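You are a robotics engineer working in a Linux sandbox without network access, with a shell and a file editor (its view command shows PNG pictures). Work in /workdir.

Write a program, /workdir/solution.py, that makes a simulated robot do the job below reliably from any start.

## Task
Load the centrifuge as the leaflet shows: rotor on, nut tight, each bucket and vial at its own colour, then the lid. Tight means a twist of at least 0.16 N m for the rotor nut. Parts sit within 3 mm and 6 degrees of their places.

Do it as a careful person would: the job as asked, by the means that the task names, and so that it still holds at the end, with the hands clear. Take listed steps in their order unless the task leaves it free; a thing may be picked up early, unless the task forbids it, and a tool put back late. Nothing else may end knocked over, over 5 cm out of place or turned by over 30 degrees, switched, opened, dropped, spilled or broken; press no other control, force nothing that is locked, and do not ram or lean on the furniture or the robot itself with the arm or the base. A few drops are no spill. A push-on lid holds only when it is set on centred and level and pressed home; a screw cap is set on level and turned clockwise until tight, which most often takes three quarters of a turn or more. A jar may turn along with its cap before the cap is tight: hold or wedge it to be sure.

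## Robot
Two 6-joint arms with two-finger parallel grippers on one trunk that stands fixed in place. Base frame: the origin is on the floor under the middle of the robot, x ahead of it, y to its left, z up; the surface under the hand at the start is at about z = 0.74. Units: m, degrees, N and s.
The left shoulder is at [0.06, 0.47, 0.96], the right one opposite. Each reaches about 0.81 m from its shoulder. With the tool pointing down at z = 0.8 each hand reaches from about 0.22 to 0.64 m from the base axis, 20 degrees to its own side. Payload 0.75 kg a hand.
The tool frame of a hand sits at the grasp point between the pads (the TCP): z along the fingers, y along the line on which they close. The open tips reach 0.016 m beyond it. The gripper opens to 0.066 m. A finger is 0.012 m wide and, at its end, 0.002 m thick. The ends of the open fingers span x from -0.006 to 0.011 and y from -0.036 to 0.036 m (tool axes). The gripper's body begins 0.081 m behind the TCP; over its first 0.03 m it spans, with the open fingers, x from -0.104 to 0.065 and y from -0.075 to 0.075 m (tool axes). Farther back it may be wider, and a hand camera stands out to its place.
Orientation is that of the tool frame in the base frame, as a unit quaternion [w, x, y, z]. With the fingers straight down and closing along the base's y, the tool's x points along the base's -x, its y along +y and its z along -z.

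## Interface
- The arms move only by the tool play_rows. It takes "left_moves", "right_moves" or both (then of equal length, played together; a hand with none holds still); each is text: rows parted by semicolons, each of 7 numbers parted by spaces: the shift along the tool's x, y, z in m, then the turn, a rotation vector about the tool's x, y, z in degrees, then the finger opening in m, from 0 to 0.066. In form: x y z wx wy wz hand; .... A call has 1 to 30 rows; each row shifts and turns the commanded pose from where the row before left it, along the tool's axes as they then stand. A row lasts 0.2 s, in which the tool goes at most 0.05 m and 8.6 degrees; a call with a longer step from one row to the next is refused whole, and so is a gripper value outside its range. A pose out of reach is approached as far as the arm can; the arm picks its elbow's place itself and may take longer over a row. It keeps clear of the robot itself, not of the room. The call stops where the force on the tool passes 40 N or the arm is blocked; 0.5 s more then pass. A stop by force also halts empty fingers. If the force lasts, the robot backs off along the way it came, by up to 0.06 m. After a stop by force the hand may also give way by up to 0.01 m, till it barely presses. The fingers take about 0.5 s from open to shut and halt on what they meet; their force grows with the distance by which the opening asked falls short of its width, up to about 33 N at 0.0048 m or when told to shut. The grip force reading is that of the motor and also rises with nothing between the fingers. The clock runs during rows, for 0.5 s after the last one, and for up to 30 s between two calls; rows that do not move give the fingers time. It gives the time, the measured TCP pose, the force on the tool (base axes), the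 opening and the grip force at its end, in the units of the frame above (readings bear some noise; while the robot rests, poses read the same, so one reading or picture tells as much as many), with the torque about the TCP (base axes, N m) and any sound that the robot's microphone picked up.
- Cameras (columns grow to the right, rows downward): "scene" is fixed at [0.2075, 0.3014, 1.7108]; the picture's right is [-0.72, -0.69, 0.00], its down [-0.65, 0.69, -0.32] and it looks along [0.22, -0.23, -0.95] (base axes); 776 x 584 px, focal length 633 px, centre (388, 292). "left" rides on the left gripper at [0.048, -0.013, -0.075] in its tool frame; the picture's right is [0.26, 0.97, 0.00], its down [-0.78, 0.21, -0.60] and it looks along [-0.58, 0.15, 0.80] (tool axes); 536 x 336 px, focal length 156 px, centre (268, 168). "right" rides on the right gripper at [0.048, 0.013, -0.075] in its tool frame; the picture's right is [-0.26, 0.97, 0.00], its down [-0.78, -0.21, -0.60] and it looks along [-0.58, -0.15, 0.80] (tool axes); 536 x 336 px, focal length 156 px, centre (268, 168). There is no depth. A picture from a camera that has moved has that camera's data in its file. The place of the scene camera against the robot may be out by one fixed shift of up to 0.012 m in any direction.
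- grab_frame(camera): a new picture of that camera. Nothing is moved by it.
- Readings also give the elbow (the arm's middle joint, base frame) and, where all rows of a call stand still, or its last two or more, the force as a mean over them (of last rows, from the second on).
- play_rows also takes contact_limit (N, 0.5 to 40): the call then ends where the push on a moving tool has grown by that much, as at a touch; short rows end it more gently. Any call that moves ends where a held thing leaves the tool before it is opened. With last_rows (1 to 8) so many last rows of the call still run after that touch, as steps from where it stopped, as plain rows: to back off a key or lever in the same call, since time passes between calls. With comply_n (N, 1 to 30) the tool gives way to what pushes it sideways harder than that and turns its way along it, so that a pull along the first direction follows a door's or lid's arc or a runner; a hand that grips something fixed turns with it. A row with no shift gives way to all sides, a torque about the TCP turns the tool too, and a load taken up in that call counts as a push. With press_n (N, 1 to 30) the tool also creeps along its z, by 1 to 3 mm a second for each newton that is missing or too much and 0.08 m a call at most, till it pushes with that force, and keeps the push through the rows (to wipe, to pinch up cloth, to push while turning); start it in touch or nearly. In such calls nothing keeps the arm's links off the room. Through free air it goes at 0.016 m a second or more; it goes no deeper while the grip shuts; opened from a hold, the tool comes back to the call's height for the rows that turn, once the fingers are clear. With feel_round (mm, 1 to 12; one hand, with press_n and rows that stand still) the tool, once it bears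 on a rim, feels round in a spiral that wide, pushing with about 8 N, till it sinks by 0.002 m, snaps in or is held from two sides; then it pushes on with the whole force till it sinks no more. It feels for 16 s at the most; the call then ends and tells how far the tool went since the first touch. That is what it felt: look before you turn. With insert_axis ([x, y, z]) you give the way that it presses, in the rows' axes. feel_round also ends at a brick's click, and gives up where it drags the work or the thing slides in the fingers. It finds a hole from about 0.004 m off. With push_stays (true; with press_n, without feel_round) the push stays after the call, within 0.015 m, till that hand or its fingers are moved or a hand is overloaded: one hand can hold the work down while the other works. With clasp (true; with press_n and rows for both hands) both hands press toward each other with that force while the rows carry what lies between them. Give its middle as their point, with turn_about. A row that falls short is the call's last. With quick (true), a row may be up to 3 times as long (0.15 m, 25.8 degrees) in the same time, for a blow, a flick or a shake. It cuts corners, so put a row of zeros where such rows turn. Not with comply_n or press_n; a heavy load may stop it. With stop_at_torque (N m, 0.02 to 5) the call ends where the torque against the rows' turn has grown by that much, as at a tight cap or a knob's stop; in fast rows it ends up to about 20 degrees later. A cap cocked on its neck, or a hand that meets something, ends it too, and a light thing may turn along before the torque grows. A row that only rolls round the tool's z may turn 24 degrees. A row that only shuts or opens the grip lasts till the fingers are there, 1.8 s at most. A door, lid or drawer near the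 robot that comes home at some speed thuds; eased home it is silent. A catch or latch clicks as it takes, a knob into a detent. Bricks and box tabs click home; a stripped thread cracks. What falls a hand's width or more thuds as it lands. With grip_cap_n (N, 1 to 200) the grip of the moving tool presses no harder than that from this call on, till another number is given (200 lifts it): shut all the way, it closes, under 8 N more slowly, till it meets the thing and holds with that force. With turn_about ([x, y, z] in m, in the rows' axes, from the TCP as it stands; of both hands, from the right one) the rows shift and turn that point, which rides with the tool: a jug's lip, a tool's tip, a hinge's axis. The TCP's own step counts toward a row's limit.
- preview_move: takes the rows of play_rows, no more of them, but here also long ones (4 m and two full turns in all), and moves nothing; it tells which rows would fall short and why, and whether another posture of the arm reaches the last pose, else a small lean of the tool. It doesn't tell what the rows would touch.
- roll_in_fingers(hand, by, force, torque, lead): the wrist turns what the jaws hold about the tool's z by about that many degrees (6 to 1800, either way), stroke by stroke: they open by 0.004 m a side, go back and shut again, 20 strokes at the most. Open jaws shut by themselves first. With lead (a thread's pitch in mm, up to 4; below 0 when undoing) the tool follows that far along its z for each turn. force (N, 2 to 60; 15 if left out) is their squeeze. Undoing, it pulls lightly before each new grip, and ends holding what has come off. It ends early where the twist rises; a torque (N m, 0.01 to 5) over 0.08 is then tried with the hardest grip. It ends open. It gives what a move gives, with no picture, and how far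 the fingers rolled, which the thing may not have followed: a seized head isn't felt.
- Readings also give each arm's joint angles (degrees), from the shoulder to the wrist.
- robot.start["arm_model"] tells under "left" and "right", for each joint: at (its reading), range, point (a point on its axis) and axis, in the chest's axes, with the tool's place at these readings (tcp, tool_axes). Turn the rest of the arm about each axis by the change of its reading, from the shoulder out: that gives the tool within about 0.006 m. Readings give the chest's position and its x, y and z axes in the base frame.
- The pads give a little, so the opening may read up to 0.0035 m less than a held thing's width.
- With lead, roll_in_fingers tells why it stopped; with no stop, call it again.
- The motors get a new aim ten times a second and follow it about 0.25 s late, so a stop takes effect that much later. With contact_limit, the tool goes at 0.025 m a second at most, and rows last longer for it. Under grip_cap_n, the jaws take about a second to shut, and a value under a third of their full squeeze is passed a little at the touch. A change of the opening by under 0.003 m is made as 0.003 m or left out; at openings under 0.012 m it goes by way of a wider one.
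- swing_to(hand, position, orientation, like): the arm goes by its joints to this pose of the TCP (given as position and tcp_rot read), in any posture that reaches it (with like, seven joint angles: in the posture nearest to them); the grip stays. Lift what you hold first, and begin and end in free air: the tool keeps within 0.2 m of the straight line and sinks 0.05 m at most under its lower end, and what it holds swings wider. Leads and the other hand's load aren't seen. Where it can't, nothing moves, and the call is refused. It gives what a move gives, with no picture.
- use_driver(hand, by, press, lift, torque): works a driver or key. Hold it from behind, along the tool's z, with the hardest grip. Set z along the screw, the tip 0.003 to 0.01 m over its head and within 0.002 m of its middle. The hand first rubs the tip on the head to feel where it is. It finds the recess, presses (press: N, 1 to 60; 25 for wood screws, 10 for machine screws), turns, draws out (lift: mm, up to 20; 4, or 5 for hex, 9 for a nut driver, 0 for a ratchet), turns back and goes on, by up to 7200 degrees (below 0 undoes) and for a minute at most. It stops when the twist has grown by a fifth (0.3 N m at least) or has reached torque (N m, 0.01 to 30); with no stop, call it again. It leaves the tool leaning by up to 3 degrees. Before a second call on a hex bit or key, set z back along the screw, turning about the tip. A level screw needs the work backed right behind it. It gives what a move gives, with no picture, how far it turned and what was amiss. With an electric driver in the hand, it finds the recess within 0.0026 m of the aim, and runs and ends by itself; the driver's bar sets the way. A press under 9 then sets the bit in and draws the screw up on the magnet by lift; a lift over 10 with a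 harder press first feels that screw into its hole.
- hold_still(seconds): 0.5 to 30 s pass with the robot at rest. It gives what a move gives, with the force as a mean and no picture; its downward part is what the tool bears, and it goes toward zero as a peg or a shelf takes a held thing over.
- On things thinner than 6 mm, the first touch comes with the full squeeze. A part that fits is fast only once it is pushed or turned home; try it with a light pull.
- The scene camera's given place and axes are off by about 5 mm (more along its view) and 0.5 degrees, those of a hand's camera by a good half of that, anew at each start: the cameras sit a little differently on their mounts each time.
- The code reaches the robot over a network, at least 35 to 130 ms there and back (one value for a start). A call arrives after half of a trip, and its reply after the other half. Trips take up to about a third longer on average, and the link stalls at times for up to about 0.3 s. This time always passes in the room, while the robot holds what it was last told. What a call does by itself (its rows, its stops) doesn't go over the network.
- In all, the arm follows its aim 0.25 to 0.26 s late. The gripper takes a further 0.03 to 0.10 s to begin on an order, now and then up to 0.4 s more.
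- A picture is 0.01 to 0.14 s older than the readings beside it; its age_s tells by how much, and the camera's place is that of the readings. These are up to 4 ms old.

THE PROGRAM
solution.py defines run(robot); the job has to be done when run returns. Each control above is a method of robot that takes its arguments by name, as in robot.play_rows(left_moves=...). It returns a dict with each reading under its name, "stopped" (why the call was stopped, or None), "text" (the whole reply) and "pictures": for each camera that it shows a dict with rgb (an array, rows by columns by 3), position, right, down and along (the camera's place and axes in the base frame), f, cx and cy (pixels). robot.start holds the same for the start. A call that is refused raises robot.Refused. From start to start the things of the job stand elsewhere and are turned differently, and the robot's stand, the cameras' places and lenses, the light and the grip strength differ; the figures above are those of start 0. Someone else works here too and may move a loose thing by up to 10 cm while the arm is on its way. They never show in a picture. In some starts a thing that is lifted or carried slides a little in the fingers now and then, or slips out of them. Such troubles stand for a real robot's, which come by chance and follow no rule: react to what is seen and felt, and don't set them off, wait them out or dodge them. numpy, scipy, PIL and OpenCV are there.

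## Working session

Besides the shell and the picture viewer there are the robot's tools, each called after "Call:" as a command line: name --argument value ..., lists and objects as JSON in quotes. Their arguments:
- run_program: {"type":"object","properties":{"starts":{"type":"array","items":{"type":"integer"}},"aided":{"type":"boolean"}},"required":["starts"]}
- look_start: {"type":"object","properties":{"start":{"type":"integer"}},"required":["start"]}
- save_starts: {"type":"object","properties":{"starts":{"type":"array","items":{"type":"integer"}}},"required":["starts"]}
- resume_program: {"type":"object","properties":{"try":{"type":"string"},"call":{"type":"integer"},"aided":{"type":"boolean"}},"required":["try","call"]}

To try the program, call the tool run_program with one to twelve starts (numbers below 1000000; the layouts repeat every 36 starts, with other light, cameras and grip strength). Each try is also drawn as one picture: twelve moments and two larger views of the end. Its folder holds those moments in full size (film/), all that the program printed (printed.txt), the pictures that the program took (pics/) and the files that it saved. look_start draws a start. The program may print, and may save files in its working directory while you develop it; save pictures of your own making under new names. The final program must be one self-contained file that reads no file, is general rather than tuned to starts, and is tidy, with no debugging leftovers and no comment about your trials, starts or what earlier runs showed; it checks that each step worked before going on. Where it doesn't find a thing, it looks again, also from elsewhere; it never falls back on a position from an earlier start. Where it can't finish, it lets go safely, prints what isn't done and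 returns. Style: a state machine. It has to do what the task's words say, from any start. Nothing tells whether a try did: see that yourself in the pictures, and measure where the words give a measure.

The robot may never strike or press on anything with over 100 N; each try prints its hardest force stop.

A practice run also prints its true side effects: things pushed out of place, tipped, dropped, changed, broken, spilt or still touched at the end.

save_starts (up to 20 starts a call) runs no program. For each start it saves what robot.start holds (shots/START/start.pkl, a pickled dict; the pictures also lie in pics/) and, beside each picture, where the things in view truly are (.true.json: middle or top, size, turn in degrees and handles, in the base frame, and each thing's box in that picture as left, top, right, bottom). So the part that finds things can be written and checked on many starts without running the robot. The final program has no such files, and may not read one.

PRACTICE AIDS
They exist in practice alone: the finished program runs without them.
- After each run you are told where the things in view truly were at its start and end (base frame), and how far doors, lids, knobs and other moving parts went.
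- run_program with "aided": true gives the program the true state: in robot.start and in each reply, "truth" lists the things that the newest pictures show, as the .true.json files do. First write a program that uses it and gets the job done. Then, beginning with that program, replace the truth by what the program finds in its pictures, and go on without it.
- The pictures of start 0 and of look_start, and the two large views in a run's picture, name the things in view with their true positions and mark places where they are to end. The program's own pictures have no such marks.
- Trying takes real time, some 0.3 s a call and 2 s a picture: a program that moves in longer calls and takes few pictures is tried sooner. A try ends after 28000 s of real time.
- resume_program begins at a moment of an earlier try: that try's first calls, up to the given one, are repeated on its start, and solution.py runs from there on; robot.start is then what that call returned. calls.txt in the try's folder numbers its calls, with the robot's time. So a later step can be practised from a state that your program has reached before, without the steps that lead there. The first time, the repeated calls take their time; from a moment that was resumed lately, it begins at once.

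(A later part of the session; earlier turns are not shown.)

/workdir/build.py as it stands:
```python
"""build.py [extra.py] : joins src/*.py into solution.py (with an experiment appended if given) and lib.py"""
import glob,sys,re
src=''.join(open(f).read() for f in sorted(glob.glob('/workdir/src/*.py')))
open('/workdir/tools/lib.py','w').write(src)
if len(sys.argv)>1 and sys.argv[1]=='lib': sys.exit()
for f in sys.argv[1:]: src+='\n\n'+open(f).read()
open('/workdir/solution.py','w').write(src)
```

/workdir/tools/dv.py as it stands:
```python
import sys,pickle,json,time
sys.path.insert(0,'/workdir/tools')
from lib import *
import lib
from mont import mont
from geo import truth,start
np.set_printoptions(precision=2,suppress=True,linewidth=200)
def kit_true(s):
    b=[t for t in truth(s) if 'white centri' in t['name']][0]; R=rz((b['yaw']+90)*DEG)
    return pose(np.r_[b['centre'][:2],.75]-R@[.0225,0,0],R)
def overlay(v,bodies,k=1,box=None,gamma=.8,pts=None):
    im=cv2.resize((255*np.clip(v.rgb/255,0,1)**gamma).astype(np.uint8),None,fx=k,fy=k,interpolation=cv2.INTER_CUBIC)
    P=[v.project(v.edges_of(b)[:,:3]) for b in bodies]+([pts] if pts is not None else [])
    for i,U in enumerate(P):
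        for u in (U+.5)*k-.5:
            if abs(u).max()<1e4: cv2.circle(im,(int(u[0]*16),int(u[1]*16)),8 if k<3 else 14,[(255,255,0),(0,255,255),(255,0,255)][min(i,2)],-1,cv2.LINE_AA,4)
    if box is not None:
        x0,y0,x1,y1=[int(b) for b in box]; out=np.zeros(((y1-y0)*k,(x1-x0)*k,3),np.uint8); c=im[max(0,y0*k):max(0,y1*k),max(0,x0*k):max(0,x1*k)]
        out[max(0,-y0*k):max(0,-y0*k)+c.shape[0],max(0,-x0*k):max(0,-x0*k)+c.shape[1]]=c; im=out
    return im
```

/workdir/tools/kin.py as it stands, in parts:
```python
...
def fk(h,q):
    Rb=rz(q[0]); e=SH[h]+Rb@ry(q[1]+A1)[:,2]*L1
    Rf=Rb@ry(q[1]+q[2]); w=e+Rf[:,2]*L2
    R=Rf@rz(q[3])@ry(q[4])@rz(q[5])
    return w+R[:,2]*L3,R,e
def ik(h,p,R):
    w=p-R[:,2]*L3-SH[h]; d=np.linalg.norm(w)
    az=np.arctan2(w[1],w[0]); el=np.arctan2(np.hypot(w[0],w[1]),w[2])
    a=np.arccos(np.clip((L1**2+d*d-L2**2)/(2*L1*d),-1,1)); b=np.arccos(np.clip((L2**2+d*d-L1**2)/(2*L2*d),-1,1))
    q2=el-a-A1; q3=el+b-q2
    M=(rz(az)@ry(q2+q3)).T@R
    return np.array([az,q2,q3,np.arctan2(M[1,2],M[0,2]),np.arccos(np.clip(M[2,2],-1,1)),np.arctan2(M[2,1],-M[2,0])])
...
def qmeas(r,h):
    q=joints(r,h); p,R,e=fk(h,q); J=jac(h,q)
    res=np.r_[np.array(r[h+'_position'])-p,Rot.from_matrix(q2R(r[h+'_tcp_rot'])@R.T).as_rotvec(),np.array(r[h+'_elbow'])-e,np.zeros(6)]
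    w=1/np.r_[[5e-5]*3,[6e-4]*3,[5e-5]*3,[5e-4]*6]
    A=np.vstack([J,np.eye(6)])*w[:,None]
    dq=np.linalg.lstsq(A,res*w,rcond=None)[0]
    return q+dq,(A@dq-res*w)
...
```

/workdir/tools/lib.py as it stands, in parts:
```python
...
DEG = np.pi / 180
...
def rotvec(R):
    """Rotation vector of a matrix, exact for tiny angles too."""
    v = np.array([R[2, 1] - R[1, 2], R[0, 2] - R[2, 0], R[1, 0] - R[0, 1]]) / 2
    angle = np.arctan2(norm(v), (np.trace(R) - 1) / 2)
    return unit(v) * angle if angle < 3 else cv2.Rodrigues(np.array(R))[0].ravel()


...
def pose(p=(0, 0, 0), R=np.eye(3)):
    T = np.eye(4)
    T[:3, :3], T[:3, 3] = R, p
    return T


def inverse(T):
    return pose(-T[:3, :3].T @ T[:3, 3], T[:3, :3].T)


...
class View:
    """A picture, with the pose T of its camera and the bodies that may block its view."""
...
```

View /workdir/view/a.png

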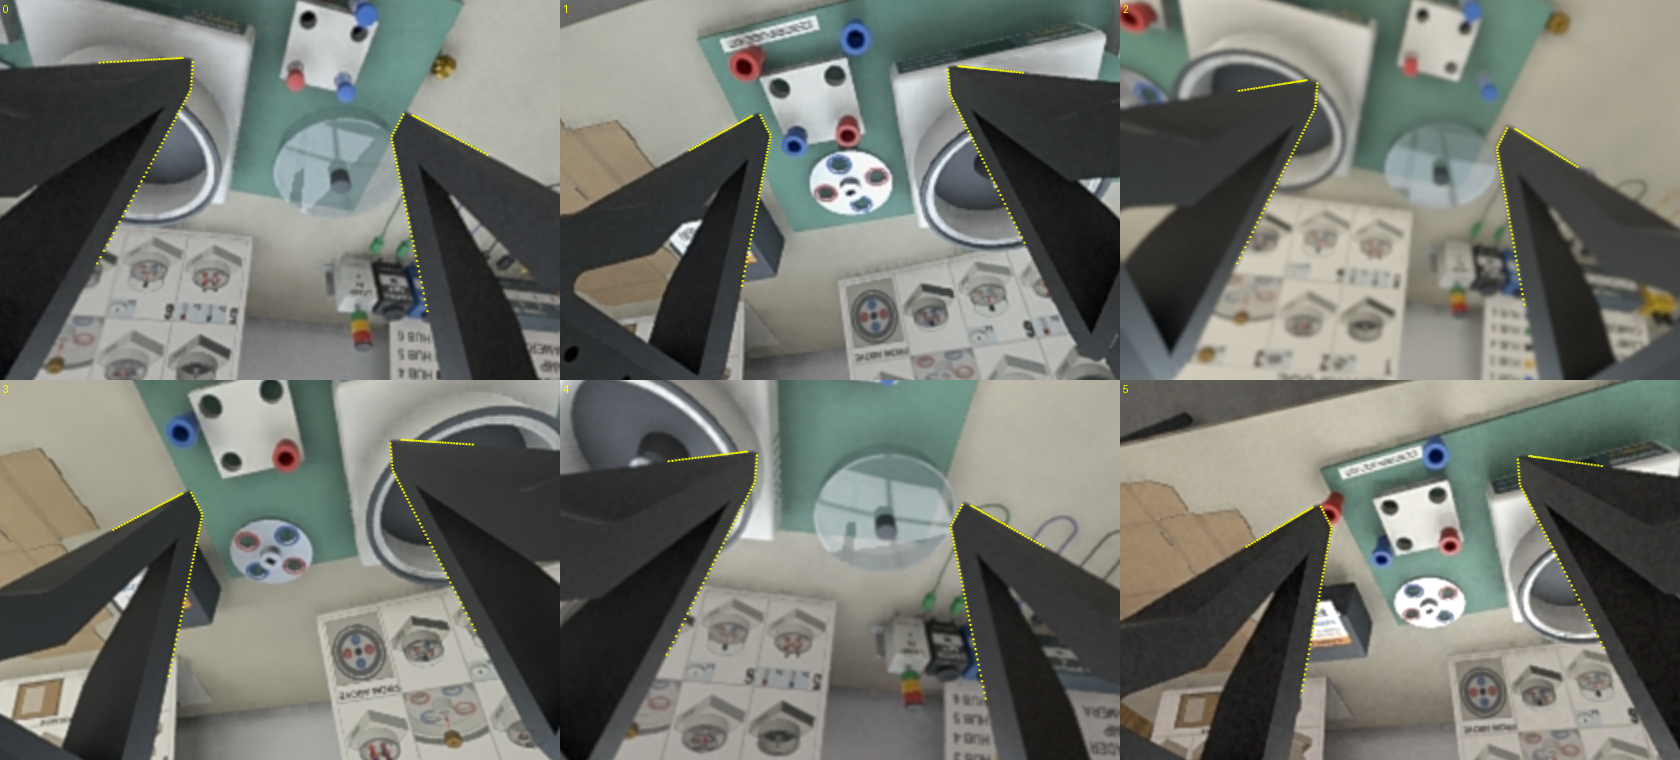

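```bash
cd /workdir
cat > /tmp/v.py <<'E'
import sys; sys.path.insert(0,'tools')
from dv import *
import kin
from kin import q2R
L=pickle.load(open('runs/004_start10/log.pkl','rb'))
k=0
for l in L:
    if 'pic' in l and k<6:
        k+=1; h=l['h']; r=l['r']; v=View(l['pic']); q=kin.qmeas(r,h)[0]; p,R,e=kin.fk(h,q); G=inverse(pose(p,R))@v.given
        print(h,G[:3,3]*1000,rotvec(G[:3,:3])/DEG,l['pic']['position'],l['pic'].get('age_s'),r[h+'_position'],r[h+'_tcp_rot'])
print(L[3]['r']['text'])
for l in L[:60]:
    h=l['h']; r=l['r']; q=kin.qmeas(r,h)[0]; c=kin.ik(h,l['p'],l['R'])
    print(h[0],c/DEG,(q-c)/DEG,((r[h+'_position']-l['p'])*1000).round(1))
E
python /tmp/v.py
```

```text
left [ 48.95 -13.42 -73.93] [-31.14 -24.03  72.31] [0.41 0.1  1.03] 0.024 [0.4491, 0.0802, 0.9516] [-0.001, 0.38, 0.925, -0.001]
left [ 49.5  -13.61 -73.59] [-31.15 -23.97  72.27] [0.42 0.12 1.02] 0.034 [0.464, 0.0947, 0.9477] [-0.001, 0.367, 0.93, 0.001]
left [ 49.5  -13.56 -73.46] [-31.11 -24.04  72.3 ] [0.39 0.09 1.02] 0.042 [0.4359, 0.0668, 0.9481] [-0.001, 0.398, 0.917, 0.001]
left [ 49.46 -13.47 -73.05] [-31.07 -24.01  72.27] [0.41 0.11 1.01] 0.032 [0.4492, 0.0817, 0.9351] [-0.013, 0.382, 0.924, 0.007]
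left [ 49.27 -13.86 -73.71] [-31.17 -24.03  72.25] [0.4  0.11 1.03] 0.036 [0.4487, 0.0806, 0.9534] [0.001, 0.383, 0.924, 0.0]
left [ 49.33 -13.26 -73.13] [-31.13 -24.03  72.23] [0.4  0.11 1.01] 0.046 [0.4438, 0.0857, 0.9393] [-0.017, 0.383, 0.924, 0.008]
time: 9.8
left_position: [0.464, 0.0947, 0.9477]
left_tcp_rot: [-0.001, 0.367, 0.93, 0.001]
left_ft_force: [3.1, -2.5, 0.5]
left_ft_torque: [0.07, -0.01, 0.01]
left_opening: 0.066
left_finger_force: 0.0
left_joint angles: [42.9, 44.4, 0.0, 42.8, -0.1, 93.1, -0.1]
left_elbow: [0.2449, 0.2978, 1.1331]
right_position: [0.3002, -0.4504, 1.0474]
right_tcp_rot: [0.0, 0.002, 1.0, 0.007]
right_ft_force: [4.9, 1.0, 0.9]
right_ft_torque: [-0.07, -0.21, -0.01]
right_opening: 0.066
right_finger_force: 0.0
right_joint angles: [4.0, -22.3, 0.0, 114.8, 0.8, 87.5, 4.1]
right_elbow: [0.001, -0.4739, 1.2601]
left joints allow a turn about the tool's z of: [170.0, -170.0]
chest position: [0.0, -0.0001, 0.9602]
chest axes: [[1.0, 0.0, 0.0], [0.0, 1.0, 0.0], [0.0, 0.0, 1.0]]
r [  4.77 -22.45 114.41  -0.    88.04   4.77] [-0.75  0.16  0.24  0.72 -0.54 -0.56] [ 1.3 -0.5 -1.9]
l [ -4.77 -22.45 114.41   0.    88.04  -4.77] [ 0.04  0.41 -0.21 -0.3  -0.45 -0.09] [ 2.9 -1.1 -0.7]
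l [-45.1   43.6   43.73   0.    92.68  -0.  ] [ 0.07  0.47 -1.17 -0.1   0.84 -0.33] [ 0.7 -0.2  1.6]
l [-43.1   43.6   43.73  -0.    92.68   0.  ] [ 0.15  0.71 -0.87  0.12  0.38  0.11] [ 2.3  0.5 -2.3]
l [-43.6   43.6   43.73  -0.    92.68   0.  ] [ 0.19  0.65 -0.86  0.13  0.47  0.12] [ 2.3  1.  -1.9]
l [-44.1   43.6   43.73  -0.    92.68   0.  ] [ 0.18  0.71 -0.9   0.09  0.45  0.07] [ 2.3  0.6 -2.2]
l [-44.6   43.6   43.73  -0.    92.68   0.  ] [ 0.26  0.7  -0.93  0.    0.5   0.09] [ 2.5  1.  -1.9]
l [-45.1   43.6   43.73   0.    92.68  -0.  ] [ 0.16  0.72 -0.95  0.02  0.5  -0.01] [ 1.8  0.3 -2. ]
l [-45.6   43.6   43.73   0.    92.68  -0.  ] [ 0.14  0.7  -0.94  0.14  0.5  -0.07] [ 2.2  0.5 -1.9]
l [-46.1   43.6   43.73  -0.    92.68   0.  ] [ 0.22  0.7  -0.96  0.05  0.51 -0.03] [ 2.4  0.7 -1.8]
l [-47.1   43.6   43.73  -0.    92.68   0.  ] [ 0.03  0.72 -0.96  0.12  0.5  -0.11] [ 1.4 -0.3 -1.9]
l [-45.1   43.6   43.73   0.    92.68  -0.  ] [ 0.19  0.68 -0.63  0.04  0.35  0.01] [ 1.7  0.9 -3.3]
l [-45.1   45.6   43.73  -0.    92.68   0.  ] [ 0.1  -0.01 -0.8   0.15  0.62 -0.03] [1.3 0.8 4.3]
l [-45.1   45.1   43.73   0.    92.68  -0.  ] [ 0.17  0.72 -1.28 -0.01  1.01 -0.  ] [ 1.3  0.7 -0.2]
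l [-45.1   44.6   43.73  -0.    92.68  -0.  ] [ 0.16  1.22 -1.17  0.01  0.78 -0.01] [ 1.4  0.6 -5.6]
l [-45.1   44.1   43.73  -0.    92.68  -0.  ] [ 0.08  1.76 -1.14  0.08  0.62 -0.04] [  1.3   0.1 -10.9]
l [-45.1   43.6   43.73   0.    92.68  -0.  ] [ 0.07  1.83 -0.98  0.1   0.95 -0.04] [  0.1   1.2 -12.4]
l [-45.1   43.1   43.73  -0.    92.68   0.  ] [ 0.07  1.43 -0.59  0.23  0.41 -0.04] [  1.1   1.  -10.6]
l [-45.1   42.6   43.73  -0.    92.68  -0.  ] [-0.03  1.83 -0.52  0.16  0.54 -0.04] [ -0.1   0.6 -14.9]
l [-45.1   41.6   43.73   0.    92.68  -0.  ] [ 0.02  2.03 -0.72  0.06  0.62 -0.02] [  0.3   0.2 -15.8]
l [-45.1   43.6   43.73   0.    92.68  -0.  ] [ 0.04  0.13 -0.79  0.08  0.52 -0.07] [0.8 0.1 2.9]
l [-45.1   43.6   46.23  -0.    92.68  -0.  ] [-0.03  0.21 -0.82  0.19  0.35 -0.04] [ 1.4 -0.7  2.2]
l [-45.1   43.6   45.6   -0.    92.68   0.  ] [-0.03  0.2  -0.13  0.19  0.28 -0.04] [-0.1  0.8 -1.2]
l [-45.1   43.6   44.98   0.    92.68   0.  ] [-0.03  0.2  -0.28  0.19  0.59 -0.04] [-0.5  1.3 -0.4]
l [-45.1   43.6   44.35  -0.    92.68   0.  ] [-0.04  0.18 -0.52  0.2   0.58 -0.04] [-0.   0.6  1. ]
l [-45.1   43.6   43.73   0.    92.68  -0.  ] [-0.03  0.18 -0.29  0.2   0.58 -0.09] [-0.5  1.3 -0.2]
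l [-45.1   43.6   43.1    0.    92.68   0.  ] [ 0.05  0.41 -0.92  0.02  0.78 -0.07] [0.3 0.3 0.9]
l [-45.1   43.6   42.48  -0.    92.68   0.  ] [-0.03  0.39 -0.68  0.2   0.83 -0.09] [-0.3  1.  -0.3]
l [-45.1   43.6   41.23   0.    92.68  -0.  ] [-0.04  0.39 -1.05  0.22  1.02 -0.1 ] [0.  0.6 1.7]
l [-45.1   43.6   43.73   0.    92.68  -0.  ] [ 0.03  0.59 -0.81 -0.01  0.46 -0.02] [ 0.6 -0.5 -1.4]
l [-45.1   43.6   43.73   6.    92.68   0.  ] [ 0.03  0.47 -0.88 -0.15  0.68  0.05] [-0.  -0.4  0. ]
l [-45.1   43.6   43.73   4.5   92.68  -0.  ] [ 0.02  0.47 -0.9   0.4   0.65  0.  ] [1.4 0.7 0.2]
l [-45.1   43.6   43.73   3.    92.68  -0.  ] [ 0.01  0.48 -0.95  0.21  0.68  0.07] [0.9 0.1 0.3]
l [-45.1   43.6   43.73   1.5   92.68  -0.  ] [ 0.02  0.47 -1.12  0.42  0.8   0.08] [1.5 0.6 1.2]
l [-45.1   43.6   43.73   0.    92.68  -0.  ] [ 0.04  0.6  -0.82  0.21  0.43  0.11] [ 1.4 -0.  -1.5]
l [-45.1   43.6   43.73  -1.5   92.68  -0.  ] [-0.02  0.66 -0.34  0.32  0.31  0.16] [ 0.5  0.9 -4.5]
l [-45.1   43.6   43.73  -3.    92.68  -0.  ] [ 0.01  0.47 -0.83  0.27  0.81  0.2 ] [ 0.5  0.8 -0.3]
l [-45.1   43.6   43.73  -6.    92.68  -0.  ] [ 0.02  0.58 -0.85  0.47  0.6   0.16] [ 1.6  1.  -1.2]
l [-45.1   43.6   43.73   0.    92.68  -0.  ] [ 0.01  0.48 -0.68 -0.18  0.53 -0.03] [-0.3 -0.6 -1.1]
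l [-45.1   43.6   43.73   0.    98.68  -0.  ] [ 0.02  0.6  -0.4  -0.03 -0.31  0.01] [ 1.6 -1.5 -3.7]
l [-45.1   43.6   43.73   0.    97.18  -0.  ] [ 0.03  0.49  0.01 -0.02  0.73  0.02] [-1.8  1.9 -4.4]
l [-45.1   43.6   43.73   0.    95.68  -0.  ] [ 0.02  0.48 -0.1   0.01  0.64 -0.  ] [-1.4  1.5 -4. ]
l [-45.1   43.6   43.73   0.    94.18  -0.  ] [ 0.01  0.58 -0.19  0.06  0.35  0.04] [-0.4  0.8 -4.5]
l [-45.1   43.6   43.73   0.    92.68  -0.  ] [ 0.04  0.48 -0.23 -0.01  0.82 -0.01] [-1.4  1.9 -3.4]
l [-45.1   43.6   43.73  -0.    91.18  -0.  ] [ 0.03  0.47 -0.28 -0.01  0.5   0.03] [-0.4  0.9 -3.2]
l [-45.1   43.6   43.73   0.    89.68  -0.  ] [ 0.02  0.45 -1.03  0.16  1.32 -0.  ] [-0.5  1.5  0.9]
l [-45.1   43.6   43.73   0.    86.68  -0.  ] [ 0.01  0.48 -0.94  0.18  0.77  0.01] [0.7 0.3 0.1]
l [-45.1   43.6   43.73   0.    92.68  -0.  ] [ 0.01  0.48 -0.73  0.17  0.28 -0.02] [ 1.3 -0.5 -0.9]
l [-45.1   43.6   43.73   0.    92.68  12.  ] [ 0.02  0.48 -0.77  0.03  0.5  -0.32] [ 0.6 -0.3 -0.6]
l [-45.1   43.6   43.73   0.    92.68   9.  ] [ 0.03  0.48 -0.75  0.02  0.41  0.38] [ 0.8 -0.4 -0.7]
l [-45.1   43.6   43.73   0.    92.68   6.  ] [ 0.02  0.49 -0.22  0.05  0.06  0.33] [ 0.5 -0.  -3.6]
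l [-45.1   43.6   43.73   0.    92.68   3.  ] [ 0.03  0.48 -0.23  0.02  0.2   0.38] [ 0.1  0.3 -3.5]
l [-45.1   43.6   43.73   0.    92.68  -0.  ] [ 0.02  0.47 -1.12  0.05  0.84  0.26] [ 0.6 -0.1  1.3]
l [-45.1   43.6   43.73   0.    92.68  -3.  ] [ 0.04  0.48 -1.18 -0.05  0.97  0.46] [ 0.3 -0.   1.5]
l [-45.1   43.6   43.73   0.    92.68  -6.  ] [ 0.02  0.47 -1.44 -0.03  1.23  0.52] [ 0.2 -0.1  3. ]
l [-45.1   43.6   43.73   0.    92.68 -12.  ] [ 0.03  0.45 -1.17 -0.02  0.99  0.23] [ 0.2 -0.   1.8]
l [-45.1   43.6   43.73   0.    92.68  -0.  ] [ 0.03  0.49 -0.78  0.06  0.43 -0.02] [ 0.9 -0.3 -0.7]
l [-44.75  44.17  44.06  -3.91  95.39   2.68] [-0.25  0.09 -1.04  0.48  0.46 -0.3 ] [ 0.8 -1.7  4.3]
l [-45.63  44.    44.09   0.88  92.76   3.28] [ 0.12  0.3  -0.39 -0.19  0.64 -0.14] [-0.4  1.1 -0.8]
l [-45.83  43.48  43.24   1.8   92.8   -1.75] [ 0.28  0.8  -0.47 -0.27  0.62  0.25] [ 0.6  1.8 -5.2]
```

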